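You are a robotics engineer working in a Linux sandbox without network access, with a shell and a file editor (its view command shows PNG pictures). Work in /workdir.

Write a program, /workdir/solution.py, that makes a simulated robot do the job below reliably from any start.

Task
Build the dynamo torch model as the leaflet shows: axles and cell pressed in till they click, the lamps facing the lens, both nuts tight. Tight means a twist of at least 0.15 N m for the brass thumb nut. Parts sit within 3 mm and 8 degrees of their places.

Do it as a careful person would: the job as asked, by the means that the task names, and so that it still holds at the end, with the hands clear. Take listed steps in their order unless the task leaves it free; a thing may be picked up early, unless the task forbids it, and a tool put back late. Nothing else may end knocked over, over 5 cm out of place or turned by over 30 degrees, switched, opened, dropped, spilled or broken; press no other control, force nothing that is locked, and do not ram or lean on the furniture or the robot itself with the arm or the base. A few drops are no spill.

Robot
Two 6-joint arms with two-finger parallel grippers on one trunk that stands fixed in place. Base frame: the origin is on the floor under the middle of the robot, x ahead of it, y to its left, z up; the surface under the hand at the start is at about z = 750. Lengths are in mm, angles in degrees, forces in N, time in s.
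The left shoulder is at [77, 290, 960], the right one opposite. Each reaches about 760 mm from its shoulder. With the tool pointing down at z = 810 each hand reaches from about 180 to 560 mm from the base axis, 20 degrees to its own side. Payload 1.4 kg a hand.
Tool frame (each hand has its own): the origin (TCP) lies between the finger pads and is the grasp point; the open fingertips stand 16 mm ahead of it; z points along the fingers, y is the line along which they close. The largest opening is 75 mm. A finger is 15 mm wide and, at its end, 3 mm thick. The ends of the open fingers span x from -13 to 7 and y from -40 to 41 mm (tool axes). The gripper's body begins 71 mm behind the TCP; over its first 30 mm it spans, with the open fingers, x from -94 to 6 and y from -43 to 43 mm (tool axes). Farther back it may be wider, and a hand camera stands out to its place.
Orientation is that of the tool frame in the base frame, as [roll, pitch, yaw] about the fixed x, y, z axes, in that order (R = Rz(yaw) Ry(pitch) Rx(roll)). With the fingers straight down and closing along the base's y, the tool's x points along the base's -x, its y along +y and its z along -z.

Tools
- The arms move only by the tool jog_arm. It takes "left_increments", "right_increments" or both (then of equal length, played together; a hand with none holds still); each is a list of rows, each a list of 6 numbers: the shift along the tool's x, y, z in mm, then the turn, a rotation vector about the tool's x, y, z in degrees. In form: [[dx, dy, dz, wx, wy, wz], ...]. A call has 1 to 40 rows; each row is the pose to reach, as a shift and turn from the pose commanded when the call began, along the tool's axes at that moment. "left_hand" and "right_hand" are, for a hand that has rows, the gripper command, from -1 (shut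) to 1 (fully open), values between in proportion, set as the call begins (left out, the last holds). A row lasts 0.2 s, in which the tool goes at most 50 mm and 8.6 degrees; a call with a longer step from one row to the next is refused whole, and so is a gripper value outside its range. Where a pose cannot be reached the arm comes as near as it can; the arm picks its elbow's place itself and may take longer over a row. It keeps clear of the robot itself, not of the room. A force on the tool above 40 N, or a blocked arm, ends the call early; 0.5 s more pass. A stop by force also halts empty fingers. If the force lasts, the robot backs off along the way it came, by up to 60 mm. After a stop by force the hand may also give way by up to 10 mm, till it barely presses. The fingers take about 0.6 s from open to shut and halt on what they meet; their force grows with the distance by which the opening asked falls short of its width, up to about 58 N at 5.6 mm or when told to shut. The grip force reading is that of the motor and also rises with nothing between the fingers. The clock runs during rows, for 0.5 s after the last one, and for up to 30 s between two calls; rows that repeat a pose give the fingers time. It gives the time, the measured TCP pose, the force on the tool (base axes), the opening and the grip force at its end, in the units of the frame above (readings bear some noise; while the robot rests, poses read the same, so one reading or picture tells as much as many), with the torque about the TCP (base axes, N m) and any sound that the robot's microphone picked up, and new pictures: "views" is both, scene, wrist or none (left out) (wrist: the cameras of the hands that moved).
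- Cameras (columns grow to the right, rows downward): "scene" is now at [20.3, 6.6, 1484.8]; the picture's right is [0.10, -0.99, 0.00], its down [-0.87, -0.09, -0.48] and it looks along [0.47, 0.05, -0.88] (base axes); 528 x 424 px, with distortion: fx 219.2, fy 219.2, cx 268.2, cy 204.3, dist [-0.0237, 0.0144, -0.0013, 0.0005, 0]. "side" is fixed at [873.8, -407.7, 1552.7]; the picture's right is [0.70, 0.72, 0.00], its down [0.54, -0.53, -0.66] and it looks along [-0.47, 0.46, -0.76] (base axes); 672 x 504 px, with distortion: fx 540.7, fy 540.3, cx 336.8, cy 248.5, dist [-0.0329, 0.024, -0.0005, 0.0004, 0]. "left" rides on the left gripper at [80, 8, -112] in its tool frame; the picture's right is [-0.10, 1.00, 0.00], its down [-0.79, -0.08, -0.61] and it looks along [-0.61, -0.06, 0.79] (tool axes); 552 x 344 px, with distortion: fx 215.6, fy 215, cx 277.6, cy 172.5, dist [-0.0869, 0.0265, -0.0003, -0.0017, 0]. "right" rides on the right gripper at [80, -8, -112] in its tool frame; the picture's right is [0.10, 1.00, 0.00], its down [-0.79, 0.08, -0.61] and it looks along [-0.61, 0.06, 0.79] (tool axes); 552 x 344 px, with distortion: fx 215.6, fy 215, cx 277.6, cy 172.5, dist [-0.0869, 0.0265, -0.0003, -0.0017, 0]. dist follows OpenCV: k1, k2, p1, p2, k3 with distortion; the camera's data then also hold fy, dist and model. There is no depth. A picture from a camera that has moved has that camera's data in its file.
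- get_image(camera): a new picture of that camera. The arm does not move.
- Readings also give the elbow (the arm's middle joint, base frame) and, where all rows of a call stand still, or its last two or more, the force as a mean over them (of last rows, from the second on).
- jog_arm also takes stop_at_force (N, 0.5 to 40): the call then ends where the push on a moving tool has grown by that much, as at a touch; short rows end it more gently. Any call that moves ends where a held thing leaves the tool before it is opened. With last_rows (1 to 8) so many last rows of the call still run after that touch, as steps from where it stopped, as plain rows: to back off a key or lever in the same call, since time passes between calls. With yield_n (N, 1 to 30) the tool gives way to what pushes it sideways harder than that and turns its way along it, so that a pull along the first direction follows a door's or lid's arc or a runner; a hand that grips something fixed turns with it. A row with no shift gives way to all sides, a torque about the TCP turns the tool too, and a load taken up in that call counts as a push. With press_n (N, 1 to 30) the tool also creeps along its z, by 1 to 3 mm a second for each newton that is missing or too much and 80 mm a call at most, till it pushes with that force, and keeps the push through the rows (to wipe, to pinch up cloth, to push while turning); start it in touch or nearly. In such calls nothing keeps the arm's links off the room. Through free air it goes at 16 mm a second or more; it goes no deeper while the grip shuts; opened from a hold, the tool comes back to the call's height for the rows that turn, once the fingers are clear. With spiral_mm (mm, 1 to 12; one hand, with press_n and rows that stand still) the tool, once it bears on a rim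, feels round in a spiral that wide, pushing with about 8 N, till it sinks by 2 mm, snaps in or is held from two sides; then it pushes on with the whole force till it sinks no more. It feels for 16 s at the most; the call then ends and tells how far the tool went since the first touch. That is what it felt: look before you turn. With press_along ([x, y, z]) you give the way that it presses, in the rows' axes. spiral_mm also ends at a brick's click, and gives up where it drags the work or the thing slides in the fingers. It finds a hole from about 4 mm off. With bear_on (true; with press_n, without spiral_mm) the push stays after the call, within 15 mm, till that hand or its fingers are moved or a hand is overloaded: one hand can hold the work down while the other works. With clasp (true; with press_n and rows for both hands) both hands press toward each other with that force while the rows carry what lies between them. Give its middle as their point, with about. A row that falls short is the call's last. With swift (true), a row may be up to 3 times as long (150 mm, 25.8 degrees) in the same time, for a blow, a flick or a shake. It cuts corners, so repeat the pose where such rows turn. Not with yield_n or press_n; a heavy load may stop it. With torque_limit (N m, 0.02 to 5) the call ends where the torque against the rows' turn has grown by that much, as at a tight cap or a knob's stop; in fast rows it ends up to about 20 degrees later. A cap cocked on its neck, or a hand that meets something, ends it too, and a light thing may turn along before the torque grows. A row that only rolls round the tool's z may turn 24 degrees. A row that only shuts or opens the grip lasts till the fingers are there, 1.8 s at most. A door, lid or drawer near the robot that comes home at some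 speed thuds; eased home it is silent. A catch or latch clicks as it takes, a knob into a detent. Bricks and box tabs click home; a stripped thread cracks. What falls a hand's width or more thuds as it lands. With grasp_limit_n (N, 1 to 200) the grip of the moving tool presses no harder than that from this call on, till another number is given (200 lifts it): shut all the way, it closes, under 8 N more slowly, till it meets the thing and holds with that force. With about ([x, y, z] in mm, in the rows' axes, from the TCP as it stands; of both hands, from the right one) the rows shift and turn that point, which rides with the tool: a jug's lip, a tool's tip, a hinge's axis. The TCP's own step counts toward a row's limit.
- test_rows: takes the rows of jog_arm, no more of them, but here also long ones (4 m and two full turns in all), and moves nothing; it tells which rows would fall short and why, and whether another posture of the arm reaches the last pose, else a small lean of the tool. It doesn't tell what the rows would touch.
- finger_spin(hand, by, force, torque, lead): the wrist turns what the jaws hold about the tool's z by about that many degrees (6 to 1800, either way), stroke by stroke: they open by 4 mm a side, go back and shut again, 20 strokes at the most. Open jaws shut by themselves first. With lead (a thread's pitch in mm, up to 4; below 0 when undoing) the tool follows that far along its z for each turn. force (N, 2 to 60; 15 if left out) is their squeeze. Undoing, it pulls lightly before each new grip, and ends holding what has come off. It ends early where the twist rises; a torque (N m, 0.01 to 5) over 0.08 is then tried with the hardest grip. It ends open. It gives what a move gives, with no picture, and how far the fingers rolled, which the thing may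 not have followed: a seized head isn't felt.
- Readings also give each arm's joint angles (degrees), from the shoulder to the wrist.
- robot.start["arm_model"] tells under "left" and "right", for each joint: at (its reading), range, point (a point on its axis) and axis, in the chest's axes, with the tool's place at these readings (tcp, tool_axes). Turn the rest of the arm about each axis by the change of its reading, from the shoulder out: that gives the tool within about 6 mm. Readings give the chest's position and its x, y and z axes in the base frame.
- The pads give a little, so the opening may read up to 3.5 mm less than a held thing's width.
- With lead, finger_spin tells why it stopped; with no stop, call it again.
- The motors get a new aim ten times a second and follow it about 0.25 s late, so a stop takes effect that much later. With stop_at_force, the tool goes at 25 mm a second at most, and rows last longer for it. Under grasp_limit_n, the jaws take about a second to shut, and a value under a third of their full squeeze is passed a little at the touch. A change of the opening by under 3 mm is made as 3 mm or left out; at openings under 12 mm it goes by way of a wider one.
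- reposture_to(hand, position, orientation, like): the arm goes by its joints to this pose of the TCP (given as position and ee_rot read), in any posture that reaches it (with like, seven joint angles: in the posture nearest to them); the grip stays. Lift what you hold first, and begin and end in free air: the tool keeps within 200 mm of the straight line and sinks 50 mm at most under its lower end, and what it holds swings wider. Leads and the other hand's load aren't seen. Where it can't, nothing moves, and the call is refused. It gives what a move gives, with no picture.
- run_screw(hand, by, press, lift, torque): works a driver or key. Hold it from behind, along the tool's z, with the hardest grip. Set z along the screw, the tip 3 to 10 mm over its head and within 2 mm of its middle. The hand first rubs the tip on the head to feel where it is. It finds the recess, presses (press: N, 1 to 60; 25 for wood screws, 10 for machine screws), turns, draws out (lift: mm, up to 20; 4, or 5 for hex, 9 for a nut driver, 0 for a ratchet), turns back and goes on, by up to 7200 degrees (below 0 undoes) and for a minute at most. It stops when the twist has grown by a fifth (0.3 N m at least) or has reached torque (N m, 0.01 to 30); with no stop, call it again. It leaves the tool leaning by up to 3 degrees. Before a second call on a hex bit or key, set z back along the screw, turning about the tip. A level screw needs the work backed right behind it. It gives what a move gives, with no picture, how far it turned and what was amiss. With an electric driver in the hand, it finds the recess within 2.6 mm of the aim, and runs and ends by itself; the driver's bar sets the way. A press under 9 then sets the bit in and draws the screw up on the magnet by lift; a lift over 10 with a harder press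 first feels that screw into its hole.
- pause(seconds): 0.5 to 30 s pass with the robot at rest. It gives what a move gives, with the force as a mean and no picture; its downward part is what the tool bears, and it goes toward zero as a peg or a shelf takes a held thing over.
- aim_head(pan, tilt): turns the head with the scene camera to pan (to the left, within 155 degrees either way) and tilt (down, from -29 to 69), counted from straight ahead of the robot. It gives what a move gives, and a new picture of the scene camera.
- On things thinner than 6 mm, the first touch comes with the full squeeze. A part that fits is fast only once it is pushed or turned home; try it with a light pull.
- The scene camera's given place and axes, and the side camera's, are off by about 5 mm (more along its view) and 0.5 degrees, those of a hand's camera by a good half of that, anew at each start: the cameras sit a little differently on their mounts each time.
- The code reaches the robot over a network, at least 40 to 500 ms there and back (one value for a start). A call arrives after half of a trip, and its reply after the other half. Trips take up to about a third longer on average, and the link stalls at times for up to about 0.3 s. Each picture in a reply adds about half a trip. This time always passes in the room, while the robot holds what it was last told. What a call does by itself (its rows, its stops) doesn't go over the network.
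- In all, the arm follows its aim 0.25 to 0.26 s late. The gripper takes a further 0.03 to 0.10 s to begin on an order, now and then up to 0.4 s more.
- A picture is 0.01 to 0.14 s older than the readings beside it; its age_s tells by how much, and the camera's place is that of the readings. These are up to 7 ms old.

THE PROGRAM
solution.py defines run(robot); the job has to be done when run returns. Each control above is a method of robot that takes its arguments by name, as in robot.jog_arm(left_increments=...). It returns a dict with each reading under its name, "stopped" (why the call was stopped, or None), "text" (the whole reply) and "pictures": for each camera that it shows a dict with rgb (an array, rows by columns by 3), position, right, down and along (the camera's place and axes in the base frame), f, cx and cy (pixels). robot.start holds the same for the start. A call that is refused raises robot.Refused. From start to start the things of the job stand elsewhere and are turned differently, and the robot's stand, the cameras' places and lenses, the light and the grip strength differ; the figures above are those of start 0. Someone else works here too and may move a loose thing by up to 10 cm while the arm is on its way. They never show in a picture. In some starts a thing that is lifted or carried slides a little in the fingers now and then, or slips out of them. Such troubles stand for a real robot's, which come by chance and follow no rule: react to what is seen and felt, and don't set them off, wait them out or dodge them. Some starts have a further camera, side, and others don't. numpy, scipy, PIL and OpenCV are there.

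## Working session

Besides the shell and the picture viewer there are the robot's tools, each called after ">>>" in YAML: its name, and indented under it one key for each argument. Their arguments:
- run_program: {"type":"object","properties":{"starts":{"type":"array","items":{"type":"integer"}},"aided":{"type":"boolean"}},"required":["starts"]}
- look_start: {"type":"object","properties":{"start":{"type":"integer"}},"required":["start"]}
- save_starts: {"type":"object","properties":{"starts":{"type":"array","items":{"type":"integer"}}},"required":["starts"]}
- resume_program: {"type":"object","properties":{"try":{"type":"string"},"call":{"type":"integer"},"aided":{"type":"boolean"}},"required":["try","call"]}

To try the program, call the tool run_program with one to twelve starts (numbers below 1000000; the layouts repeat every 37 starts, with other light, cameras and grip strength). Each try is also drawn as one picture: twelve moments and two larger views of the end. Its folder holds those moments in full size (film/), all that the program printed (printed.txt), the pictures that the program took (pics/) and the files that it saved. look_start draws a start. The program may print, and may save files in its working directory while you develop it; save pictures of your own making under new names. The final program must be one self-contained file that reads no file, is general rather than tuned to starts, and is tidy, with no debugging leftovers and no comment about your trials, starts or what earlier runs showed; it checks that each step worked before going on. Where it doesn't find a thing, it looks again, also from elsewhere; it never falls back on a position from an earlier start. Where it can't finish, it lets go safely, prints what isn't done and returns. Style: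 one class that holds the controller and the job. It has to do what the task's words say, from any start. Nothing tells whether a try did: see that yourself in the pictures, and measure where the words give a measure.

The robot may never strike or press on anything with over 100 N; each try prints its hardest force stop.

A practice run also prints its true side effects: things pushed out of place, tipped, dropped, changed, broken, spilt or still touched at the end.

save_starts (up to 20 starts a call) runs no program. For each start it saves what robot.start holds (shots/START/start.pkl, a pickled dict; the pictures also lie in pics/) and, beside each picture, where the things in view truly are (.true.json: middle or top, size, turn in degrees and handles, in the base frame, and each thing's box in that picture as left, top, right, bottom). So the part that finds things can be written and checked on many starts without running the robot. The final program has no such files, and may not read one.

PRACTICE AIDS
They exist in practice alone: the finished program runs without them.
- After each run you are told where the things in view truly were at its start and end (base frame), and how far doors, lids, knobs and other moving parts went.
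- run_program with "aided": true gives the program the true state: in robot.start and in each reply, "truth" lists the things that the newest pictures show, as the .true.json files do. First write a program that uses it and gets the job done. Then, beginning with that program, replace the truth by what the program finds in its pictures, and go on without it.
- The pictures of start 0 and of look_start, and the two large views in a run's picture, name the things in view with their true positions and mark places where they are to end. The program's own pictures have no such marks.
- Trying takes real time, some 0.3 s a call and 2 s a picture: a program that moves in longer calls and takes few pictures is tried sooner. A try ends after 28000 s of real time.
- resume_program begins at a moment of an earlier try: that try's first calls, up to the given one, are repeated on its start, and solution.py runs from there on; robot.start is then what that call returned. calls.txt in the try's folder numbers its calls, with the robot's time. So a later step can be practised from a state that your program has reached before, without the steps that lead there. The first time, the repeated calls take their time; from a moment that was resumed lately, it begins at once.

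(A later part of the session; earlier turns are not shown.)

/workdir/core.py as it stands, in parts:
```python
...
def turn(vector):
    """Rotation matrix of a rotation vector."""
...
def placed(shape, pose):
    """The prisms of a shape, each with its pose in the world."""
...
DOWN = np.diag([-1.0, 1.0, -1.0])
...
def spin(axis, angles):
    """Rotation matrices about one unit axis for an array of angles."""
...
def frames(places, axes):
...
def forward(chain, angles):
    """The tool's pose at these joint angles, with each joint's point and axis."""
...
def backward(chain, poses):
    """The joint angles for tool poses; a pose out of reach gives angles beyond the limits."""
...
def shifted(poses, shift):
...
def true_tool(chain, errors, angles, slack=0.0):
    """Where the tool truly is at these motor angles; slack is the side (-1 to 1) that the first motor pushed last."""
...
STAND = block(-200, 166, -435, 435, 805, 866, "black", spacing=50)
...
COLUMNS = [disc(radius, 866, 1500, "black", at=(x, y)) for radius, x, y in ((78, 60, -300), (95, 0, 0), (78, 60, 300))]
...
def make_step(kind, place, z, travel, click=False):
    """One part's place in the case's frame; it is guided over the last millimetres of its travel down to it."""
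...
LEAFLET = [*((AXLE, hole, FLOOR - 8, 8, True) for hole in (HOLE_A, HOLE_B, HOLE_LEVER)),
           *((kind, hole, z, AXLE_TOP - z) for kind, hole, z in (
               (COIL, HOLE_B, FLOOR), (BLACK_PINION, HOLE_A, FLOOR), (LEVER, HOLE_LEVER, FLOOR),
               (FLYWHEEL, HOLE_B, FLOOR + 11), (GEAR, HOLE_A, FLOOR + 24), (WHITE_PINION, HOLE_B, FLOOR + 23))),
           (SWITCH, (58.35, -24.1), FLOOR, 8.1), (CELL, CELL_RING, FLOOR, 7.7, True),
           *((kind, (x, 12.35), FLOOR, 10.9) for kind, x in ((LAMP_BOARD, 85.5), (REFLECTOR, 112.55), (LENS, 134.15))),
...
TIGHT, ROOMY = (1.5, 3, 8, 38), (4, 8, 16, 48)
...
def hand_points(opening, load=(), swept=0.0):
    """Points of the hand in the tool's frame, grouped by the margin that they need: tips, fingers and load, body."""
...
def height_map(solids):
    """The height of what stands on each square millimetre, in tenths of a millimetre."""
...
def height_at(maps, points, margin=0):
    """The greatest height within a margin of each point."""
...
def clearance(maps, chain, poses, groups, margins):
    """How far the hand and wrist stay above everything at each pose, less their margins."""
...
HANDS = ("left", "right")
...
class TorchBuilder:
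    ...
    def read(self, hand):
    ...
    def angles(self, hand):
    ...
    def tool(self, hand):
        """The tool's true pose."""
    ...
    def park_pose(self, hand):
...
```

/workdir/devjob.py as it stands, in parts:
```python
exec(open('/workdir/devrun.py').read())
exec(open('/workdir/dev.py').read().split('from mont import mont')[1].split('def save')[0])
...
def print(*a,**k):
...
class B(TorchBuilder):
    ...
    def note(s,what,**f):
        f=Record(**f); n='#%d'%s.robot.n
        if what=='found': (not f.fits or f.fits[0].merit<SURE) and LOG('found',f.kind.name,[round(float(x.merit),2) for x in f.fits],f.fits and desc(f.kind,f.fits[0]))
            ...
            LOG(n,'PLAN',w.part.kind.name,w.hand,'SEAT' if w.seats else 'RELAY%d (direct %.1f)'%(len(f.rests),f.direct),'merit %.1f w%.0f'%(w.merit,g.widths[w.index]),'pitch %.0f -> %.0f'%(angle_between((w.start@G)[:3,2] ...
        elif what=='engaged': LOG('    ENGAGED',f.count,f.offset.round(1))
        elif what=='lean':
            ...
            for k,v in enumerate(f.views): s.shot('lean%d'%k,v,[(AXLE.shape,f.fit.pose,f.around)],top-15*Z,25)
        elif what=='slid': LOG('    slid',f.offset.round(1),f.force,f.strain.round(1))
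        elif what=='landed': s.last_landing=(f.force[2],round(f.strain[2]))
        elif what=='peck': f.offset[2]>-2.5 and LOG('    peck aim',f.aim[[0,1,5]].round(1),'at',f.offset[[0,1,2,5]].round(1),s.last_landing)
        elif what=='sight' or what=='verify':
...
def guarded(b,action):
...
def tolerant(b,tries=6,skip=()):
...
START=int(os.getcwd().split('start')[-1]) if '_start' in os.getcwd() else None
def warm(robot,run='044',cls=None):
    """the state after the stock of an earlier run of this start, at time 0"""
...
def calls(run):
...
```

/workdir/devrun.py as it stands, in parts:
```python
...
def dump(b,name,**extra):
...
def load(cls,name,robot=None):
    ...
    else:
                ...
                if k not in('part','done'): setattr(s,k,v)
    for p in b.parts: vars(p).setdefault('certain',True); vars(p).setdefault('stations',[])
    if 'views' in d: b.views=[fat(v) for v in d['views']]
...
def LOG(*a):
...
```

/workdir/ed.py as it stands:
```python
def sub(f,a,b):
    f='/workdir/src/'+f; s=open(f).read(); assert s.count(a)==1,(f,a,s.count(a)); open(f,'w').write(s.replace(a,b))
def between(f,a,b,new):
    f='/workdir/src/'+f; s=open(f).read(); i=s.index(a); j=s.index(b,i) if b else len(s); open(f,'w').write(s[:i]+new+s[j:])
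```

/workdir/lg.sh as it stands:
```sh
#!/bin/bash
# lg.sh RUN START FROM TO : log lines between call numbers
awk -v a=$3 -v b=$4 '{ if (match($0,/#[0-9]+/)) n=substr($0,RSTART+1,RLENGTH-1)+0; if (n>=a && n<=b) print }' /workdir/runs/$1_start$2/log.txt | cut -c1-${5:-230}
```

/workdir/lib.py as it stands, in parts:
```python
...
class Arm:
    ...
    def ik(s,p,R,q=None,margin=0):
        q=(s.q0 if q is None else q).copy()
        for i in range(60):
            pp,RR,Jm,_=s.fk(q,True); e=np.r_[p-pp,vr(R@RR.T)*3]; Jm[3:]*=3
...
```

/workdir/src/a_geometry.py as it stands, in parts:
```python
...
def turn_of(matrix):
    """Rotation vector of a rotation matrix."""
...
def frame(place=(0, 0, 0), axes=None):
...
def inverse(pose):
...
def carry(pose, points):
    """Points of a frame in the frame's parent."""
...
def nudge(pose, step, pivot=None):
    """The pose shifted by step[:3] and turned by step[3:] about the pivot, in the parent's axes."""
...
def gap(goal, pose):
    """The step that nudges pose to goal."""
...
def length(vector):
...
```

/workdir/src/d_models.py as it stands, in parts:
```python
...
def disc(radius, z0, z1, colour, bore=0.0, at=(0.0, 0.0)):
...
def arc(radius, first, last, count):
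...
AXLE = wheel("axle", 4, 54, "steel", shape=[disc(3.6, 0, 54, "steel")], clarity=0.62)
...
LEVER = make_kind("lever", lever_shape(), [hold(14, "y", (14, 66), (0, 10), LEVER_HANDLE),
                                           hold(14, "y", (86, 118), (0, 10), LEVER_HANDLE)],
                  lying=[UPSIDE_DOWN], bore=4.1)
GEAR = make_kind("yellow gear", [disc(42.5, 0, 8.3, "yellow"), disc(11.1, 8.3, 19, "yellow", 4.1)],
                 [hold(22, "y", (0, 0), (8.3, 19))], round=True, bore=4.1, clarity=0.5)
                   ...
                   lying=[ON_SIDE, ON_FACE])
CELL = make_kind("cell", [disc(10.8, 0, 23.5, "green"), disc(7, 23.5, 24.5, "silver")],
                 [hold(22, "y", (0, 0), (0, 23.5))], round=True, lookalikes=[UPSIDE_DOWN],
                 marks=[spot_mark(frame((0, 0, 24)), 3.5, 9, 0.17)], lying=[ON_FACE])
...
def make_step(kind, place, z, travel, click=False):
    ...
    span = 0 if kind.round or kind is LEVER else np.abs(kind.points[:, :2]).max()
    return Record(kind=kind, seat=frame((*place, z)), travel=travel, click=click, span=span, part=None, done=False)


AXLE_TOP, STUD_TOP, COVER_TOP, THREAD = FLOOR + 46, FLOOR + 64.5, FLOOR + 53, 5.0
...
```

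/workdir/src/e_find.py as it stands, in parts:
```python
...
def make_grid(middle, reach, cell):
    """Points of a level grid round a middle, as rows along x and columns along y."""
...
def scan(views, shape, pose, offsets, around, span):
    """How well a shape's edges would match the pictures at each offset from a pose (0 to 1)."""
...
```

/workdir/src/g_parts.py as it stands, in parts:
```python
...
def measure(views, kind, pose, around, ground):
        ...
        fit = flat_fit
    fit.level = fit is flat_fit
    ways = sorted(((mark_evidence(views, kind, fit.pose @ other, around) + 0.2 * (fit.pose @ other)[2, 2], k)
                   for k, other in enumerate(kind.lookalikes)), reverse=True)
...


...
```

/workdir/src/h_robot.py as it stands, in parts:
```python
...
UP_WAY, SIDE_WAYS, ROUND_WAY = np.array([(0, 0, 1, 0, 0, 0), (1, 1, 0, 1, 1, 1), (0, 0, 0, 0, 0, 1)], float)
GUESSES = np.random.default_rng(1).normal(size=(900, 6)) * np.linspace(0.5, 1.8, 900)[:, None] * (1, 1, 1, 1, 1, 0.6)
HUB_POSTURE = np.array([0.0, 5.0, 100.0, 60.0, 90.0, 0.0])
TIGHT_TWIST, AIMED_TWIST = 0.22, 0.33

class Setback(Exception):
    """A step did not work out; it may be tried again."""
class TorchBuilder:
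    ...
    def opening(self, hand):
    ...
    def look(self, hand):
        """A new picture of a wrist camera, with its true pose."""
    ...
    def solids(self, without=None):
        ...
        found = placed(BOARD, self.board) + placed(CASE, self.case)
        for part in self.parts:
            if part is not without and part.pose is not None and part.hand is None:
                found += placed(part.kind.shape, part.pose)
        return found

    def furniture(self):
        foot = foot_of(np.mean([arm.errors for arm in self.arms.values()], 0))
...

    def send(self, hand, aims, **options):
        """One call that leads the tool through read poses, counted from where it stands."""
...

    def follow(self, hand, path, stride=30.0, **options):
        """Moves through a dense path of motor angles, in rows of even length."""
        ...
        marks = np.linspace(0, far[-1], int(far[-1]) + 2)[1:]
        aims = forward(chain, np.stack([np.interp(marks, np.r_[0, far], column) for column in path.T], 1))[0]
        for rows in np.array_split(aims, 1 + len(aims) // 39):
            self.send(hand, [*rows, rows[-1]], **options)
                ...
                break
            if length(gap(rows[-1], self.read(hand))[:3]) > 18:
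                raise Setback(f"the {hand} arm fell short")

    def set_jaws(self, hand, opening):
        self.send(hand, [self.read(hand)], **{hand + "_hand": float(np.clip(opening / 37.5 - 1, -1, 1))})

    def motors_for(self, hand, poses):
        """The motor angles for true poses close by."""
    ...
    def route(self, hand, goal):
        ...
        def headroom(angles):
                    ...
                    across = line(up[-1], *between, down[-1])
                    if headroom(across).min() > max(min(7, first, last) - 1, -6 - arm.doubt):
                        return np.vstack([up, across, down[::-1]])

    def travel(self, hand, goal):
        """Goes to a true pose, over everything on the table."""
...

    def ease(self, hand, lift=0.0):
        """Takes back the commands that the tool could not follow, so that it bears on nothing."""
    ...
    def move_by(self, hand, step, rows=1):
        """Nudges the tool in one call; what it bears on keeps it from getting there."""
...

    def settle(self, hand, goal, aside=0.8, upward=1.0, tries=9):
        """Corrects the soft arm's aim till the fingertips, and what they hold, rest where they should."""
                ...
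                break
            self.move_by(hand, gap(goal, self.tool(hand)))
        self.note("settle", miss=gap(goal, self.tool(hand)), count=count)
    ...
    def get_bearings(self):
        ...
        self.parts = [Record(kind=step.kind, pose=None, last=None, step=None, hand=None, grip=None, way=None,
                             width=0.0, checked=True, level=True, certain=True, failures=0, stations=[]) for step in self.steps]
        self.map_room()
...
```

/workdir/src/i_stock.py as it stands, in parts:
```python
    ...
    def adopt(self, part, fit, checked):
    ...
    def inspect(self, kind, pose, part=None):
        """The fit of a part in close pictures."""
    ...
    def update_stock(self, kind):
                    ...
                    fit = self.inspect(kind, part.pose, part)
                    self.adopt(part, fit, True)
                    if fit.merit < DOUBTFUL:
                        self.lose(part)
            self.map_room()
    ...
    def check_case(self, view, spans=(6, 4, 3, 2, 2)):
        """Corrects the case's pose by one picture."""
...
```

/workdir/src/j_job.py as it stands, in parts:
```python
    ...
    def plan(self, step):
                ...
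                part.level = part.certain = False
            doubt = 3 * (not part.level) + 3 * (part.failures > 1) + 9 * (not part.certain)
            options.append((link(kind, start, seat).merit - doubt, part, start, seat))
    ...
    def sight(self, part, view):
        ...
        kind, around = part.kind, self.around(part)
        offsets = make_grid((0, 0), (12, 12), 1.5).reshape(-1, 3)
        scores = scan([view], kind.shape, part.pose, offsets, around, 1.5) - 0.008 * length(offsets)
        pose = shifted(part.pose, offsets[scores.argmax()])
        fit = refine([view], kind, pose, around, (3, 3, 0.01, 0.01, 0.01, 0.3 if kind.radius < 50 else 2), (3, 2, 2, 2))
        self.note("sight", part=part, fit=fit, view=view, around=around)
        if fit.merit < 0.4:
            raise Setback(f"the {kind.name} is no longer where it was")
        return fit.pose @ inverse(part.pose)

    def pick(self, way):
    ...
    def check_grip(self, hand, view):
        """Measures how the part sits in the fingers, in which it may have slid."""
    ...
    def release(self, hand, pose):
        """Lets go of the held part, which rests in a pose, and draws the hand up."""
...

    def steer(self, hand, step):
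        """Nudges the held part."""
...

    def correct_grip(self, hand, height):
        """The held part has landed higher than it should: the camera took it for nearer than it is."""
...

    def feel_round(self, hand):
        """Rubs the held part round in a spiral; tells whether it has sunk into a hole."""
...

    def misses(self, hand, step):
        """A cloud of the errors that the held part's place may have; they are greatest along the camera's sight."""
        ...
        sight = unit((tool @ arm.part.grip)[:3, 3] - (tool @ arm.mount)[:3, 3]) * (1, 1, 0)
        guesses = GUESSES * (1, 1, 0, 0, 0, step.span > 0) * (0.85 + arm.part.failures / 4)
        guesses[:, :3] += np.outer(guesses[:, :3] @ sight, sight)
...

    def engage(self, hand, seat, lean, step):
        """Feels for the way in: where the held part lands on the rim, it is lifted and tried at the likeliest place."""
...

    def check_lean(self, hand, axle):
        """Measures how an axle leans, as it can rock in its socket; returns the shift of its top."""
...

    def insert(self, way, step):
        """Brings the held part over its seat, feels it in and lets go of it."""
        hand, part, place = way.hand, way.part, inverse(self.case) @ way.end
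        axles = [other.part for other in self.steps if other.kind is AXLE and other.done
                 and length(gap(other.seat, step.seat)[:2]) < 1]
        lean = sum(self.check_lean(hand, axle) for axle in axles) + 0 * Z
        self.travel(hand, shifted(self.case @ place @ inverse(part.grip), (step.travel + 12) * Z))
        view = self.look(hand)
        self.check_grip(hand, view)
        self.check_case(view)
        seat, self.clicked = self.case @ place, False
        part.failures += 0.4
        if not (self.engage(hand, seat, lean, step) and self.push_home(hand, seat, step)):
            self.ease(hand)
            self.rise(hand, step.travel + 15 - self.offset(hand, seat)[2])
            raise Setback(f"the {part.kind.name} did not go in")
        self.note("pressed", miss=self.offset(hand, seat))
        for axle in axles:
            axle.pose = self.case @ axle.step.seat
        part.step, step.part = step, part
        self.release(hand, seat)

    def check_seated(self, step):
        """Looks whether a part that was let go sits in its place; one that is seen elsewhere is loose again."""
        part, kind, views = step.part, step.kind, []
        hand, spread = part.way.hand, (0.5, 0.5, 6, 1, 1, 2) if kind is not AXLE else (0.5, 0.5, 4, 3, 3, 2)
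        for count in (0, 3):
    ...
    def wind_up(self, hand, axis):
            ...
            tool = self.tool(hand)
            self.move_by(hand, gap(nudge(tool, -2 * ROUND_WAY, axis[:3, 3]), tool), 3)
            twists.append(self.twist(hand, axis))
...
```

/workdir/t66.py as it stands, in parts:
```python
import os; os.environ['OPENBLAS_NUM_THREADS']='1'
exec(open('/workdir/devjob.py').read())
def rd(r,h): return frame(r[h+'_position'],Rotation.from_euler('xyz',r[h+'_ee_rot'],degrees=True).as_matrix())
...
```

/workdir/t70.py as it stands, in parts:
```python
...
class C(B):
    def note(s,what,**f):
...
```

```bash
cd /workdir; ./lg.sh 044 22 640 650 330; ./lg.sh 044 29 205 215 330; ./lg.sh 044 0 1108 1112 330; ./lg.sh 044 22 1440 1480 140 | grep -v peck | head -8;  ./lg.sh 044 29 660 668 200; ./lg.sh 044 29 1050 1058 200; python3 - <<'E'
exec(open('replay.py').read())
for run,ns in (('044_start22',(645,647,648)),('044_start29',(214,215)),('044_start0',(1111,1112))):
    for n,k,a,r in calls(run):
        if n in ns: print(run,n,r['left_position'],r['left_ee_rot'],r['left_joint angles'],r['left_elbow'],r['right_position'])
E
```

```text
#645 STOCK missing []
#645 PLAN switch left RELAY1 (direct -0.7) merit 3.5 w24 pitch 53 -> 38 tcp [ -0. -11.  20.] from [ 341. -112.  767.] to [363. 348. 760.] cpu 0.9
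   #648 jog_arm t1031 {} | left hand out of reach, approached as far as the arm can: row 27 (row 27: the arm would meet the robot's body; short by 26.0 mm and 0.0 degrees)
#648 SETBACK the left arm fell short
   #212 jog_arm t453 {} | heard: snap
   #212 pressed [-2.9  1.   0.2 -0.  -0.5 -1.1] (33.8, -35)
#215 SETBACK the left arm fell short
   #1110 inspected reflector m1.04 [320.  24. 771.] t90 flat lead 12.4
#1110 PLAN reflector left RELAY1 (direct 0.4) merit 2.5 w50 pitch 52 -> 38 tcp [15.  0. 18.] from [338.  22. 771.] to [470. 385. 760.] cpu 2.4
   #1112 jog_arm t1825 {} | left hand out of reach, approached as far as the arm can: row 16 (row 16: the arm would meet the robot's body; short by 17.0 mm and 0.0 degrees)
#1112 SETBACK the left arm fell short
   #1449 pressed [ 1.   0.  -0.8 -0.1 -0.1 -0.2] (8.7, -9)
   #1453 verify m1.24 [ 0.2 -0.1  0.8  0.5  0.3  0.4] [([469.0, -68.0, 804.0], 0)]
01:28 #1453 t2067 cpu133 STEP 13 lens try 0
#1453 PLAN lens right SEAT merit 5.6 w50 pitch 14 -> 15 tcp [ 4.  0. 38.] from [ 441. -291.  760.] to [471. -84. 786.] cpu 0.8
   #1456 sight m0.79 [-1.3  9.  -0.  -0.  -0.  -0. ] [([437.0, -295.0, 780.0], 0)]
   #1461 closed 49.0 55.5
   #1464 grip 0.39 n27 [-1.5 -0.  -0.   0.1 -0.1 -0.4] slid 0.67 [ 0.8  0.   0.7  0.  -5.3 -0.2]
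   #661 verify m1.16 [ 0.5  0.5  1.2  0.4 -0.   0. ] []
00:06 #661 t1169 cpu96 STEP 6 flywheel try 0
   #665 inspected flywheel m1.14 [548. 391. 764.] t18 
#665 PLAN flywheel left RELAY1 (direct -0.2) merit 2.4 w54 pitch 21 -> 30 tcp [-7.  0. -9.] from [550. 391. 769.] to [490. 316. 772.] cpu 2.8
#666 SETBACK no free way for the left arm
   #1055 inspected cell m0.76 [504. 427. 773.] t0 flat lead 3.4
#1055 PLAN cell left SEAT merit 5.8 w22 pitch 0 -> 0 tcp [ 0.  0. 29.] from [504. 427. 761.] to [400. 123. 786.] cpu 0.1
#1056 SETBACK no free way for the left armTraceback (most recent call last):
  File "<stdin>", line 3, in <module>
  File "<string>", line 115, in calls
FileNotFoundError: [Errno 2] No such file or directory: '/workdir/runs/044_start22/calls.pkl'
```

```bash
cd /workdir; grep -E "^ *(1111|1112|1113)\b" runs/044_start0/calls.txt | cut -c1-300; ls runs/044_start0/st | tr '\n' ' ' | cut -c1-700; cat > t71.py <<'E'
exec(open('replay.py').read())
for run,n in (('044_start0',1113),('044_start22',650)):
    f=[f for f in sorted(glob.glob(f'/workdir/runs/{run}/st/s*.pkl')) if int(f[-8:-4])>=n-1][0]; b=load(B,f); print(f[-9:],b.tool('left')[:3].round(2).tolist(),b.angles('left').round()); T,p,a=forward(b.arms['left'].chain,b.angles('left')); print(p.round().tolist(), b.arms['left'].chain.limits.round().tolist())
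E
python3 t71.py
```

```text
1111 1820.7 s jog_arm
1112 1824.9 s jog_arm
1113 1826.8 s jog_arm
s0132.pkl s0143.pkl s0183.pkl s0184.pkl s0194.pkl s0231.pkl s0295.pkl s0320.pkl s0348.pkl s0390.pkl s0391.pkl s0400.pkl s0438.pkl s0448.pkl s0482.pkl s0497.pkl s0585.pkl s0609.pkl s0625.pkl s0642.pkl s0717.pkl s0809.pkl s0898.pkl s0981.pkl s1010.pkl s1040.pkl s1054.pkl s1073.pkl s1115.pkl s1195.pkl s1214.pkl s1222.pkl s1241.pkl s1257.pkl s1289.pkl s1359.pkl s1391.pkl s1403.pkl s1424.pkl s1462.pkl s1557.pkl s1568.pkl s1693.pkl v0126.pkl v0339.pkl 
s1115.pkl [[-0.61, 0.13, 0.78, 320.74], [0.08, 0.99, -0.09, 26.51], [-0.79, 0.01, -0.61, 934.91]] [ 61.   0. 124.  15. 131.  40.]
[[60.0, 300.0, 919.0], [70.0, 283.0, 960.0], [70.0, 282.0, 1224.0], [185.0, 76.0, 1135.0], [223.0, 8.0, 1105.0], [209.0, 34.0, 1079.0]] [[-148.0, 173.0], [-88.0, 118.0], [24.0, 175.0], [-88.0, 88.0], [2.0, 178.0], [-118.0, 118.0]]
s0651.pkl [[-0.61, -0.03, 0.79, 319.41], [-0.01, 1.0, 0.02, -112.26], [-0.79, 0.0, -0.61, 945.28]] [ 70.  34.  74.  49. 139.  59.]
[[60.0, 300.0, 919.0], [67.0, 281.0, 960.0], [117.0, 140.0, 1178.0], [201.0, -97.0, 1155.0], [222.0, -158.0, 1102.0], [210.0, -123.0, 1087.0]] [[-148.0, 173.0], [-88.0, 118.0], [24.0, 175.0], [-88.0, 88.0], [2.0, 178.0], [-118.0, 118.0]]
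```

```bash
cd /workdir; cp -r src src_044; cat > e1.py <<'E'
from ed import *
H='h_robot.py'; J='j_job.py'
sub(H,'TIGHT_TWIST, AIMED_TWIST','''STIFFNESS = np.radians([80, 80, 80, 10, 10, 10])
ROWS_PER_DEGREE = np.array([0.3, 0.3, 0.2, 0.125, 0.125, 0.125])
TIGHT_TWIST, AIMED_TWIST''')
between(H,'    def send(self','    def follow(self','''    def send(self, hand, path, **options):
        """One call that turns the motors' aims by as much as it takes from the present angles through a path.

        What the motors fall short by adds to the arm's strain, which a stop takes away.
        """
        arm, before = self.arms[hand], self.angles(hand)
        aims = forward(arm.chain, np.vstack([before, path]) + arm.strain)[0]
        steps = inverse(aims[0]) @ aims[1:]
        rows = np.c_[steps[:, :3, 3], turn_of(steps)]
        self.reply = self.robot.jog_arm(**{hand + "_increments": rows.round(3).tolist()}, **options)
        text, after, swings = self.reply["text"], self.angles(hand), np.array(path)[:, 0]
        self.clicked |= "snap" in text or "click" in text
        arm.strain = (arm.strain + path[-1] - after) * (not self.reply["stopped"] and "out of reach" not in text)
        for swing in np.diff(np.r_[before[0], swings[np.abs(swings - swings[-1]) > 0.5], after[0]]):
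            arm.slack = np.clip(arm.slack + swing / USUAL_ERRORS[PLAY], -1, 1)
        part = arm.part
        if part is not None and self.opening(hand) < part.width - 4:
            part.pose, part.hand, part.last, arm.part = None, None, self.tool(hand)[:3, 3], None
            raise Setback(f"the {part.kind.name} slipped out of the fingers")
        if self.reply["stopped"] and "torque_limit" not in options:
            raise Setback(f"the {hand} arm was stopped: {self.reply['stopped']}")

''')
sub(H,'''        aims = forward(chain, np.stack([np.interp(marks, np.r_[0, far], column) for column in path.T], 1))[0]
''','''        aims = np.stack([np.interp(marks, np.r_[0, far], column) for column in path.T], 1)
''')
sub(H,'if length(gap(rows[-1], self.read(hand))[:3]) > 18:','if length(gap(forward(chain, rows[-1])[0], self.read(hand))[:3]) > 18:')
sub(H,'self.send(hand, [self.read(hand)], **{','self.send(hand, [self.angles(hand)], **{')
between(H,'    def ease(self','    def settle(self','''    def turn_motors(self, hand, *changes, rows=1):
        """Turns the motors by small angles in one call; what the tool bears on keeps it from getting there."""
        path = [self.angles(hand)]
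        for change in changes:
            count = max(rows, 1 + int(np.abs(change) @ ROWS_PER_DEGREE))
            path += list(path[-1] + np.outer(np.arange(1, count + 1) / count, change))
        self.send(hand, path[1:])

    def change_for(self, hand, step):
        return self.motors_for(hand, [nudge(self.tool(hand), step)])[0] - self.angles(hand)

    def ease(self, hand, lift=0.0):
        """Takes back the commands that the tool could not follow, so that it bears on nothing; then lifts it."""
        arm = self.arms[hand]
        self.turn_motors(hand, -arm.strain, self.change_for(hand, lift * UP_WAY))
        arm.strain = np.zeros(6)

''')
sub(H,'            self.move_by(hand, gap(goal, self.tool(hand)))','            self.turn_motors(hand, self.change_for(hand, gap(goal, self.tool(hand))))')
sub(J,'self.move_by(hand, gap(nudge(tool, -2 * ROUND_WAY, axis[:3, 3]), tool), 3)','self.turn_motors(hand, self.change_for(hand, gap(nudge(tool, -2 * ROUND_WAY, axis[:3, 3]), tool)), rows=3)')
# route: the headroom may grow from a low start
sub(H,'''                    if headroom(across).min() > max(min(7, first, last) - 1, -6 - arm.doubt):
''','''                    climb = np.arange(len(across)) / (2 + self.setbacks)
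                    needed = np.minimum(first + climb, max(last, -5 - arm.doubt) + climb[::-1])
                    if (headroom(across) > np.minimum(needed, 7) - 2).all():
''')
between(J,'    def steer(self','    def correct_grip(self','''    def levers(self, hand):
        """The torque on each joint for a newton that pushes the held part up."""
        arm = self.arms[hand]
        tool, points, axes = forward(arm.chain, self.angles(hand))
        return np.cross(axes, (tool @ arm.part.grip)[:3, 3] - points)[:, 2] / 1000

    def load(self, hand):
        """The force with which the strained arm presses the held part down."""
        levers = self.levers(hand)
        return -levers @ self.arms[hand].strain / (levers @ (levers / STIFFNESS))

    def steer(self, hand, step, push=0.0):
        """Nudges the held part, and presses it down harder by a force."""
        tool, grip = self.tool(hand), self.arms[hand].part.grip
        change = self.change_for(hand, gap(nudge(tool @ grip, step) @ inverse(grip), tool))
        self.turn_motors(hand, change - push * self.levers(hand) / STIFFNESS, rows=2)

    def sink(self, hand, goal, depth=3, force=3.0):
        """Lowers the held part to a depth under a pose, or till it lands with a force; returns how far off it is."""
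        after, stuck = self.offset(hand, goal), False
        while after[2] > -depth and not (stuck and self.load(hand) > force + (after[2] > 2.5)):
            before, free = after, self.load(hand) < 1.5
            way = np.clip(before[2] - 7, 2, 6 if free else 2.5)
            if stuck and (before[2] < 2.5 or not free):
                self.steer(hand, 0 * UP_WAY, 0.6 * force)
            else:
                self.steer(hand, -way * UP_WAY - 0.7 * free * before * SIDE_WAYS)
            after = self.offset(hand, goal)
            stuck = before[2] - after[2] < 0.7
            if before[2] - after[2] > 0.6 * way and after[2] > 1:
                self.arms[hand].strain = np.zeros(6)
        self.note("landed", hand=hand)
        return after

    def slide(self, hand, seat):
        """Pushes the held part down its guide, giving way sideways, till it stops; returns how far off its seat it is."""
        arm, after, stuck = self.arms[hand], self.offset(hand, seat), False
        while after[2] > -7 and not (stuck and self.load(hand) > 3 + 2 * (after[2] > 2)):
            before, angles = after, self.angles(hand)
            lag = gap(*forward(arm.chain, np.array([angles + arm.strain + self.load(hand) * self.levers(hand) / STIFFNESS,
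                                                    angles]))[0])
            way = np.clip(before[2] / 2, 2.5, 6 if self.load(hand) < 2 else 2.5) * (not stuck)
            self.steer(hand, -way * UP_WAY - 0.4 * np.r_[lag[:2], 0, before[3:]], 2 * stuck)
            after = self.offset(hand, seat)
            stuck = before[2] - after[2] < 0.7
        self.note("slid", offset=after, hand=hand)
        return after

    def wiggle(self, hand, twist, lift=6, drop=8, width=4.5):
        """Lifts the held part off an edge and lets it down again slowly, swinging it from side to side."""
        self.ease(hand, lift)
        tool, grip = self.tool(hand), self.arms[hand].part.grip
        swings = [swing * np.r_[way, 0, 0, 0, twist] for way in arc(width, 0, 400, 9) for swing in (1, 1, -1, -1)]
        steps = np.array(swings + [np.zeros(6)]) - np.outer(np.linspace(0, drop, 37), UP_WAY)
        self.send(hand, self.motors_for(hand, [nudge(tool @ grip, step) @ inverse(grip) for step in steps]))

''')
between(J,'    def feel_round(self','    def misses(self','')
between(J,'    def engage(self','    def check_lean(self','''    def feel_in(self, hand, seat, lean, step, chance, tries):
        """Feels the held part into its seat: where it lands on the rim, it is lifted and tried at the likeliest place.

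        chance tells how likely each error of its place still is. Returns whether the part is home.
        """
        rim, scale = shifted(seat, lean + step.travel * Z), np.array([1, 1, 0, 0, 0, np.radians(step.span)])
        guesses, landings = self.misses(hand, step), 0
        catches = np.exp(-length(guesses[:, None] - guesses) ** 4)
        for count in range(tries):
            aim = guesses[np.argmax(catches @ chance)] / np.maximum(scale, 1e-6)
            miss = self.sink(hand, nudge(rim, aim), force=2.2 if step.rocks else 3.5) + aim
            self.note("peck", offset=miss, aim=aim)
            if miss[2] < (1.2 if step.kind is CELL else -2.5):
                self.note("engaged", offset=miss, count=count)
                if self.push_home(hand, seat, step):
                    return True
            elif miss[2] < 9:
                landings += 1
                self.correct_grip(hand, miss[2] / landings)
            chance *= 1 - (0.6 if step.rocks else 0.8) * np.exp(-length(guesses - miss * scale) ** 4)
            self.ease(hand, max(11 - self.offset(hand, rim)[2], 5))
            if miss[2] > 9:
                break
        return False

    def click_in(self, hand, seat):
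        """Pushes the held part down, ever harder, till it clicks."""
        seat = shifted(seat, self.offset(hand, seat)[:3] * (1, 1, 0))
        for _ in range(12):
            offset = self.offset(hand, seat)
            if self.clicked or offset[2] < -7 or max(self.load(hand), self.reply[hand + "_wrist_force"][2]) > 29:
                break
            self.steer(hand, -0.3 * offset * SIDE_WAYS, 3.5)
        self.note("clicked", offset=self.offset(hand, seat), hand=hand)
        return self.clicked

    def push_home(self, hand, seat, step):
        """Brings an engaged part to the end of its travel, past ledges and stop pins; tells whether it got there."""
        height = self.slide(hand, seat)[2]
        if step.click:
            return self.click_in(hand, seat)
        for _ in range(5):
            if 3 < height < step.travel - 5:
                self.wiggle(hand, 4 * (step.kind is LEVER))
                height = self.slide(hand, seat)[2]
        return -6.5 < height <= 3

    def straighten(self, hand, seat):
        """Brings a seated part, with the axle that rocks in its socket, upright."""
        self.ease(hand)
        for _ in range(4):
            offset = self.offset(hand, seat) * SIDE_WAYS
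            if length(offset) > 1.2:
                self.steer(hand, -0.8 * offset)

''')
between(J,'    def insert(self','    def check_seated(self','''    def insert(self, way, step):
        """Brings the held part over its seat, feels it in and lets go of it."""
        hand, part, place, chance = way.hand, way.part, inverse(self.case) @ way.end, np.ones(len(GUESSES))
        axles = [other.part for other in self.steps[:3] if step.rocks and length(gap(other.seat, step.seat)[:2]) < 1]
        for tries in (2, 2, 2, 2) if step.rocks else (4, 4):
            lean = sum(self.check_lean(hand, axle) for axle in axles) + 0 * Z
            self.travel(hand, shifted(self.case @ place @ inverse(part.grip), (step.travel + 12) * Z))
            view = self.look(hand)
            self.check_grip(hand, view)
            self.check_case(view)
            seat, self.clicked = self.case @ place, False
            if self.feel_in(hand, seat, lean, step, chance, tries):
                break
        else:
            part.failures += 1
            raise Setback(f"the {part.kind.name} did not go in")
        self.note("pressed", miss=self.offset(hand, seat))
        if step.rocks or step.kind is AXLE:
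            self.straighten(hand, shifted(seat, 0.7 * (not step.rocks) * self.offset(hand, seat)[:3]))
            self.note("straight", miss=self.offset(hand, seat))
        for axle in axles:
            axle.pose = self.case @ axle.step.seat
        part.step, step.part = step, part
        self.release(hand, seat)

''')
sub('d_models.py','''    return Record(kind=kind, seat=frame((*place, z)), travel=travel, click=click, span=span, part=None, done=False)
''','''    return Record(kind=kind, seat=frame((*place, z)), travel=travel, click=click, span=span, part=None, done=False,
                  rocks=z + travel == AXLE_TOP)
''')
sub('d_models.py','disc(42.5, 0, 8.3, "yellow")','disc(43.2, 0, 8.3, "yellow")')
sub('d_models.py','disc(7, 23.5, 24.5, "silver")','disc(7.3, 23.5, 24.5, "steel")')
# sight
sub(J,'''        offsets = make_grid((0, 0), (12, 12), 1.5).reshape(-1, 3)
        scores = scan([view], kind.shape, part.pose, offsets, around, 1.5) - 0.008 * length(offsets)
''','''        offsets = make_grid((0, 0), (6, 6), 1).reshape(-1, 3)
        scores = scan([view], kind.shape, part.pose, offsets, around, 1.5) - 0.015 * length(offsets)
''')
sub(J,'''        if fit.merit < 0.4:
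            raise Setback(f"the {kind.name} is no longer where it was")
        return fit.pose @ inverse(part.pose)
''','''        inspected, part.inspected = part.inspected, False
        if fit.merit < 0.4 and not inspected:
            raise Setback(f"the {kind.name} is no longer where it was")
        return fit.pose @ inverse(part.pose) if fit.merit > 0.3 else np.eye(4)
''')
sub('i_stock.py','''                    self.adopt(part, fit, True)
''','''                    self.adopt(part, fit, True)
                    part.inspected = True
''')
sub(H,'''width=0.0, checked=True, level=True, certain=True, failures=0, stations=[]) for step in self.steps]''','''width=0.0, checked=True, inspected=False, level=True, certain=True, failures=0,
                             stations=[]) for step in self.steps]''')
sub(J,'3 * (part.failures > 1)','3 * part.failures')
sub(J,'(0.85 + arm.part.failures / 4)','(0.9 + arm.part.failures / 3)')
sub('g_parts.py','''    fit.level = fit is flat_fit
''','''    fit.level, points = fit is flat_fit, carry(fit.pose, kind.points)
    fit.merit *= np.clip(1.4 - (height_at(ground, points) - points[:, 2]).mean(where=points[:, 2] < points[:, 2].min() + 2) / 5, 0.4, 1)
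''')
E
python3 e1.py; grep -n "move_by\|feel_round\|\.engage" src/*.py; grep -n "def scan" -A22 src/e_find.py; grep -n "def gap\|def nudge" -A6 src/a_geometry.py
```

```text
11:def scan(views, shape, pose, offsets, around, span):
12-    """How well a shape's edges would match the pictures at each offset from a pose (0 to 1)."""
13-    total, weight = np.zeros(len(offsets)), 1e-6
14-    for view in views:
15-        edges = find_edges(view, shape, pose, around, 25)
16-        if len(edges.points) < 4:
17-            continue
18-        points = carry(pose, edges.points)
19-        run = project(view, points + edges.tangents @ pose[:3, :3].T) - project(view, points)
20-        across, pixels = span * unit(run)[:, ::-1] * (1, -1), project(view, points + offsets[:, None])
21-        ahead, behind = sample(view, pixels + across), sample(view, pixels - across)
22-        step = np.where(edges.unknown, 0.7 * length(ahead - behind), ((ahead - behind) * edges.step).sum(-1))
23-        contrast = np.clip(step / (length(ahead + behind) / 2 + 60) / 0.2, -0.5, 1)
24-        total += (contrast * in_sight(view, pixels)) @ edges.weight
25-        weight += edges.weight.sum()
26-    return total / weight
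27-
28-
29-def find_oblong(evidence, grid, halves, yaws):
30-    """The level pose of the oblong that has most evidence along the inside of its rim and least along the outside."""
31-    cell = grid[1, 0, 0] - grid[0, 0, 0]
32-    window, guesses = make_grid((0, 0), [cell * (length(halves) // cell + 6)] * 2, cell), []
33-    for yaw in yaws:
47:def nudge(pose, step, pivot=None):
48-    """The pose shifted by step[:3] and turned by step[3:] about the pivot, in the parent's axes."""
49-    pivot = pose[:3, 3] if pivot is None else pivot
50-    axes = turn(step[3:])
51-    return frame(axes @ (pose[:3, 3] - pivot) + pivot + step[:3], axes @ pose[:3, :3])
52-
53-
54:def gap(goal, pose):
55-    """The step that nudges pose to goal."""
56-    return np.r_[goal[:3, 3] - pose[:3, 3], turn_of(goal[:3, :3] @ pose[:3, :3].T)]
57-
58-
59-def length(vector):
60-    return np.linalg.norm(vector, axis=-1)
```

```bash
cd /workdir; python3 - <<'E'
import re,glob
for s in (0,4,5,7,8,10,13,17,22,23,29,36):
    on=False; out=[]
    for l in open(f'runs/044_start{s}/log.txt'):
        if 'STEP' in l: on='axle' in l; on and out and out[-1]!='|' and out.append('|')
        if on and 'peck' in l:
            v=[float(x) for x in re.findall(r'-?\d+\.?\d*',l.split('at')[1])]; out.append('%.1f,%.1f:%.1f'%tuple(v[:3]))
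        if on and ('ENGAGED' in l or 'slid [' in l and 'grip' not in l): v=[float(x) for x in re.findall(r'-?\d+\.?\d*',l.split('[')[1])]; out.append(l.strip()[0]+'%.1f,%.1f:%.1f'%tuple(v[:3]))
    print(s,' '.join(out)[:250])
E
```

```text
0 2.3,2.0:1.0 0.3,0.3:-1.4 E-0.8,0.8:-6.1 s-0.5,0.9:0.7 | E-0.9,-0.4:-3.3 s0.4,-1.3:3.7 | 1.3,1.1:1.0 1.1,2.0:0.4 E8.1,10.0:-3.8 s26.3,-3.2:1.2 | 1.6,1.0:-2.2 0.4,-0.7:-1.2 E-1.3,-1.0:-6.5 s1.8,-1.1:-0.3 |
4 0.5,-0.0:-0.3 -1.0,0.0:-0.0 E-0.4,2.6:-3.7 s-0.2,3.8:1.8 |
5 E-0.0,0.2:-2.6 s0.1,-0.1:5.0 | 1.1,-0.3:-1.4 0.6,0.2:-1.8 E0.0,-0.2:-6.5 s0.7,-0.1:0.9 | 0.3,-0.4:-0.2 -0.1,0.6:0.1 E2.8,-1.1:-5.2 s2.2,-1.4:1.2
7 0.0,1.1:0.5 0.7,0.7:-0.4 E0.3,1.6:-3.0 s-0.6,3.9:4.7 | -0.2,1.1:-0.3 0.3,-0.3:-0.1 1.4,2.1:-1.4 1.4,1.1:-0.7 1.2,2.8:-1.7 2.4,8.5:-1.4 -0.1,0.5:-0.6 2.9,0.4:-1.2 1.3,2.3:-1.0 |
8 0.5,0.7:-1.8 0.5,0.8:2.6 E0.2,2.3:-2.7 s-0.4,4.6:5.5 |
10 0.4,-0.3:-2.4 0.6,-0.1:-1.1 E-0.9,0.3:-6.1 s0.9,0.6:1.5 | E-0.6,0.7:-3.1 s-0.1,1.4:4.9 | E0.1,0.3:-2.9 s0.4,0.4:4.9
13 E0.2,-0.1:-3.2 s0.5,0.0:3.8 | 0.4,0.4:-1.3 1.6,0.6:1.5 E-2.5,-5.0:-3.5 s-1.0,-2.5:1.1 | E0.1,0.1:-2.7 s0.2,0.5:5.0
17 -1.2,-0.2:2.9 1.2,1.3:-0.5 E3.4,0.0:-3.4 s4.6,-0.8:3.3 | 1.9,3.2:-1.3 1.1,1.4:-0.2 E3.7,7.1:-4.7 s3.6,6.5:0.3 | 0.3,0.1:-1.5 -0.4,0.3:0.2 E-0.0,-0.5:-5.6 s0.1,-0.4:1.2 | -0.6,0.4:-2.4 -0.4,0.8:0.3 E1.1,0.7:-5.2 s1.3,0.5:2.0
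22 0.6,-0.3:-2.2 -0.5,0.0:1.3 E-1.0,1.4:-4.9 s0.1,1.4:2.1 | 0.6,1.0:-0.0 0.5,0.9:-1.9 E0.5,1.1:-7.4 s0.7,1.2:-0.2 | E0.4,0.3:-2.9 s0.3,0.6:4.9
23 E0.4,-0.4:-3.3 s0.5,-0.4:4.7 | E0.1,0.0:-3.9 s0.8,-0.2:3.5 | 0.1,0.0:-1.8 -0.6,0.3:1.4 E0.6,1.4:-6.8 s4.1,-0.8:0.5
29 1.7,-0.5:-0.4 0.4,0.2:-0.6 E-1.8,-1.3:-5.8 s-3.2,1.1:0.1 | 0.2,0.6:-1.7 1.0,0.0:-0.6 E0.5,2.4:-6.4 s0.3,0.8:1.2 | E0.4,0.0:-2.7 s-0.8,0.7:3.4
36 -0.8,0.7:-0.2 0.3,-0.2:-0.3 E-4.6,3.6:-6.5 s-3.6,2.7:1.0 | -0.9,1.2:-0.2 0.7,0.4:0.4 E0.6,1.1:-2.8 s-0.2,3.1:5.0 | -0.1,1.1:1.1 0.4,0.9:-0.2 -1.6,1.5:-2.0 -1.0,1.7:-1.2 -3.0,0.7:-0.7 -3.0,1.0:-0.8 E-50.2,-9.6:-18.0 s-50.2,-9.6:-10.0 | E0.2,-0.8:-3.2 
```

```bash
cd /workdir; cat > e2.py <<'E'
from ed import *
H='h_robot.py'; J='j_job.py'
sub(J,'''            if miss[2] < (1.2 if step.kind is CELL else -2.5):
                self.note("engaged", offset=miss, count=count)
                if self.push_home(hand, seat, step):
                    return True
            elif miss[2] < 9:
''','''            if miss[2] < (0.6 * count - 1 if step.click else -2.5):
                self.note("engaged", offset=miss, count=count)
                if self.push_home(hand, seat, step):
                    return True
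            if miss[2] < 9 and (miss[2] > 0 if step.click else self.offset(hand, rim)[2] > -6):
''')
sub(J,'''        height = self.slide(hand, seat)[2]
        if step.click:
            return self.click_in(hand, seat)
''','''        if step.click:
            return self.click_in(hand, seat)
        height = self.slide(hand, seat)[2]
''')
sub('i_stock.py','''            for part in self.parts:
                if part.kind is kind and part.pose is not None and not part.checked:
                    fit = self.inspect(kind, part.pose, part)
                    self.adopt(part, fit, True)
                    part.inspected = True
''','''            for part in self.parts:
                part.inspected = part.kind is kind and part.pose is not None and not part.checked
                if part.inspected:
                    fit = self.inspect(kind, part.pose, part)
                    self.adopt(part, fit, True)
''')
s=open('devjob.py').read()
s=s.replace("""elif what=='slid': LOG('    slid',f.offset.round(1),f.force,f.strain.round(1))""","""elif what=='slid' or what=='clicked': LOG('   ',what,f.offset.round(1),s.reply[f.hand+'_wrist_force'],'load %.1f'%s.load(f.hand))
        elif what=='straight': LOG('    straight',f.miss.round(1))""")
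s=s.replace("""s.last_landing=(f.force[2],round(f.strain[2]))""","""s.last_landing=(s.reply[f.hand+'_wrist_force'][2],round(float(s.load(f.hand)),1),s.robot.n)""")
s=s.replace("f.offset[2]>-2.5 and LOG('    peck","LOG('    peck").replace("elif what=='engaged': LOG('    ENGAGED',f.count,f.offset.round(1))","elif what=='engaged': LOG('    ENGAGED',f.count)")
open('devjob.py','w').write(s)
s=open('devrun.py').read()
s=s.replace("vars(p).setdefault('certain',True);","vars(p).setdefault('certain',True); vars(p).setdefault('inspected',False);")
open('devrun.py','w').write(s)
E
python3 e2.py; cat > solution.py <<'E'
import os; os.environ['OPENBLAS_NUM_THREADS']='1'
exec(open('/workdir/devjob.py').read())
CAP=42
def probe(b):
    rng=np.random.default_rng(5); out=[]
    for hand in HANDS:
        arm=b.arms[hand]; N=60000
        axes=spin(Z,rng.uniform(-180,180,N))@spin(Y,-rng.uniform(-30,70,N))@spin(X,rng.uniform(-15,15,N))@DOWN
        P=frames(np.c_[rng.uniform(170,400,N),rng.uniform(-200,460,N)*arm.side,rng.uniform(775,960,N)],axes)
        q=backward(arm.chain,P); P=P[np.minimum(q-arm.chain.limits[:,0],arm.chain.limits[:,1]-q).min(1)>4]
        maps=height_map(placed([STAND],np.eye(4))+placed(COLUMNS,np.eye(4)))
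        g=hand_points(40); P=P[clearance(maps,arm.chain,P,g,TIGHT)>0]
        P=P[clearance(maps,arm.chain,P,g,(50,50,55,80))<0][:130]
        for p in P:
            s=inverse(b.read(hand))@p
            try: t=b.robot.r.test_rows(**{hand+'_increments':[np.r_[s[:3,3],turn_of(s)].round(2).tolist()]})['text']
            except b.robot.Refused as e: t='REFUSED '+str(e)
            out.append((hand,p,t))
    pickle.dump(out,open('probe.pkl','wb'))
def run(robot):
    b=warm(robot)
    if START==23: guarded(b,lambda:probe(b))
    tolerant(b,skip=range(0,10) if START in (8,29,36,22) else range(11,19))
E
python3 - <<'E'
import os; os.chdir('/workdir'); exec(open('devjob.py').read()); print([s.rocks for s in [make_step(*e) for e in LEAFLET]])
E
```

```text
[False, False, False, True, True, True, True, True, True, False, False, False, False, False, False, False, False, False, False]
```

```bash
cd /workdir; cat > mock.py <<'E'
exec(open('replay.py').read())
class Mock:
    Refused=ValueError; n=0
    def __init__(s,b): s.b=b; s.C={h:b.read(h) for h in HANDS}; s.floor=-1e9
    def jog_arm(s,**a):
        s.n+=1; r=dict(s.b.reply); r['text']=''; r['stopped']=None
        for h in HANDS:
            if h+'_increments' in a:
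                R=np.array(a[h+'_increments']); assert len(R)<=40; P=[np.eye(4)]+[frame(x[:3],turn(x[3:])) for x in R]
                for p,q in zip(P,P[1:]): g=gap(q,p); assert length(g[:3])<=50 and length(g[3:])<=8.6,g
                s.C[h]=s.C[h]@P[-1]; T=s.C[h]; ch=s.b.arms[h].chain
                if s.b.arms[h].part is not None:
                    q=backward(ch,T); G=s.b.arms[h].part.grip
                    for _ in range(6):
                        tool,pt,ax=forward(ch,q); lev=np.cross(ax,(tool@G)[:3,3]-pt)[:,2]/1000; pen=s.floor-(true_tool(ch,s.b.arms[h].errors,q)@G)[2,3]
                        if pen>0: q=q+lev/STIFFNESS*pen/1000/(lev@np.radians(lev/STIFFNESS))
                    T=forward(ch,q)[0]
                r[h+'_position']=T[:3,3]; r[h+'_ee_rot']=Rotation.from_matrix(T[:3,:3]).as_euler('xyz',degrees=True)
        return r
if __name__=='__main__':
    b=load(B,'runs/044_start0/st/s0143.pkl'); b.robot=m=Mock(b); hand='right'; part=b.arms[hand].part; step=b.steps[0]
    seat=part.way.end; b.travel(hand,shifted(seat@inverse(part.grip),20*Z)); m.floor=seat[2,3]+5
    print(b.feel_in(hand,seat,0*Z,step,np.ones(900),2),m.n); b.straighten(hand,seat); print(b.slide(hand,seat)); b.wiggle(hand,4); print(b.slide(hand,seat),m.n)
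    b.release(hand,seat); b.travel(hand,b.park_pose(hand)); print(m.n)
E
python3 mock.py
```

```text
Traceback (most recent call last):
  File "/workdir/mock.py", line 22, in <module>
    seat=part.way.end; b.travel(hand,shifted(seat@inverse(part.grip),20*Z)); m.floor=seat[2,3]+5
                       ~~~~~~~~^^^^^^^^^^^^^^^^^^^^^^^^^^^^^^^^^^^^^^^^^^^^
  File "/workdir/core.py", line 1421, in travel
    self.follow(hand, path)
    ~~~~~~~~~~~^^^^^^^^^^^^
  File "/workdir/core.py", line 1365, in follow
    raise Setback(f"the {hand} arm fell short")
Setback: the right arm fell short
```

```bash
cd /workdir; sed -i "s/part=b.arms\[hand\].part; step/part=b.arms[hand].part; b.arms[hand].strain=np.zeros(6); step/" mock.py; python3 mock.py
```

```text
    peck aim [-0.  -0.1  0. ] at [-0.  -0.7 -3.  -0. ] (-0.5, 4.5, 10)
    ENGAGED 0
    clicked [-27.8 -34.3  19.1  -6.9   5.2   0.9] [-0.1, -0.3, -0.5] load 30.2
    peck aim [0.4 0.5 0. ] at [ 0.4 -0.1 -3.  -0. ] (-0.5, 4.5, 27)
    ENGAGED 1
    clicked [-27.8 -34.3  19.   -6.9   5.2   0.9] [-0.1, -0.3, -0.5] load 30.2
False 34
    slid [-0.4 -2.   5.8 -0.5  0.2  0. ] [-0.1, -0.3, -0.5] load 6.7
[-0.42 -2.    5.76 -0.47  0.17  0.02]
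    slid [-1.  -3.8  5.7 -0.5  0.2  0. ] [-0.1, -0.3, -0.5] load 6.6
[-1.02 -3.8   5.7  -0.51  0.2   0.02] 52
56
```

```bash
cd /workdir; python3 - <<'E'
s=open('mock.py').read()
s=s.replace("q=backward(ch,T); G=s.b.arms[h].part.grip","q=qc=backward(ch,T); G=s.b.arms[h].part.grip; F=0").replace("range(6)","range(60)")
s=s.replace("if pen>0: q=q+lev/STIFFNESS*pen/1000/(lev@np.radians(lev/STIFFNESS))","F=max(0,F+.5*pen/1000/(lev@np.radians(lev/STIFFNESS))); q=.5*q+.5*(qc+F*lev/STIFFNESS)")
open('mock.py','w').write(s)
E
python3 mock.py
```

```text
    peck aim [-0.  -0.1  0. ] at [ 1.   1.1 -3.  -0. ] (-0.5, 4.5, 10)
    ENGAGED 0
    clicked [-191.1 -269.5    5.   -60.2   43.1    4.6] [-0.1, -0.3, -0.5] load 33.2
    peck aim [-0.1 -0.3 -0. ] at [ 0.9  0.8 -3.  -0. ] (-0.5, 4.5, 27)
    ENGAGED 1
    clicked [-191.1 -269.5    5.   -60.2   43.1    4.6] [-0.1, -0.3, -0.5] load 33.2
False 35
    slid [ 1.7  1.8  5.   0.1 -0.1 -0. ] [-0.1, -0.3, -0.5] load 6.5
[ 1.69  1.78  5.    0.08 -0.08 -0.  ]
    slid [ 3.7  4.4  5.   0.1 -0.1 -0. ] [-0.1, -0.3, -0.5] load 6.6
[ 3.71  4.4   5.    0.1  -0.1  -0.  ] 53
57
```

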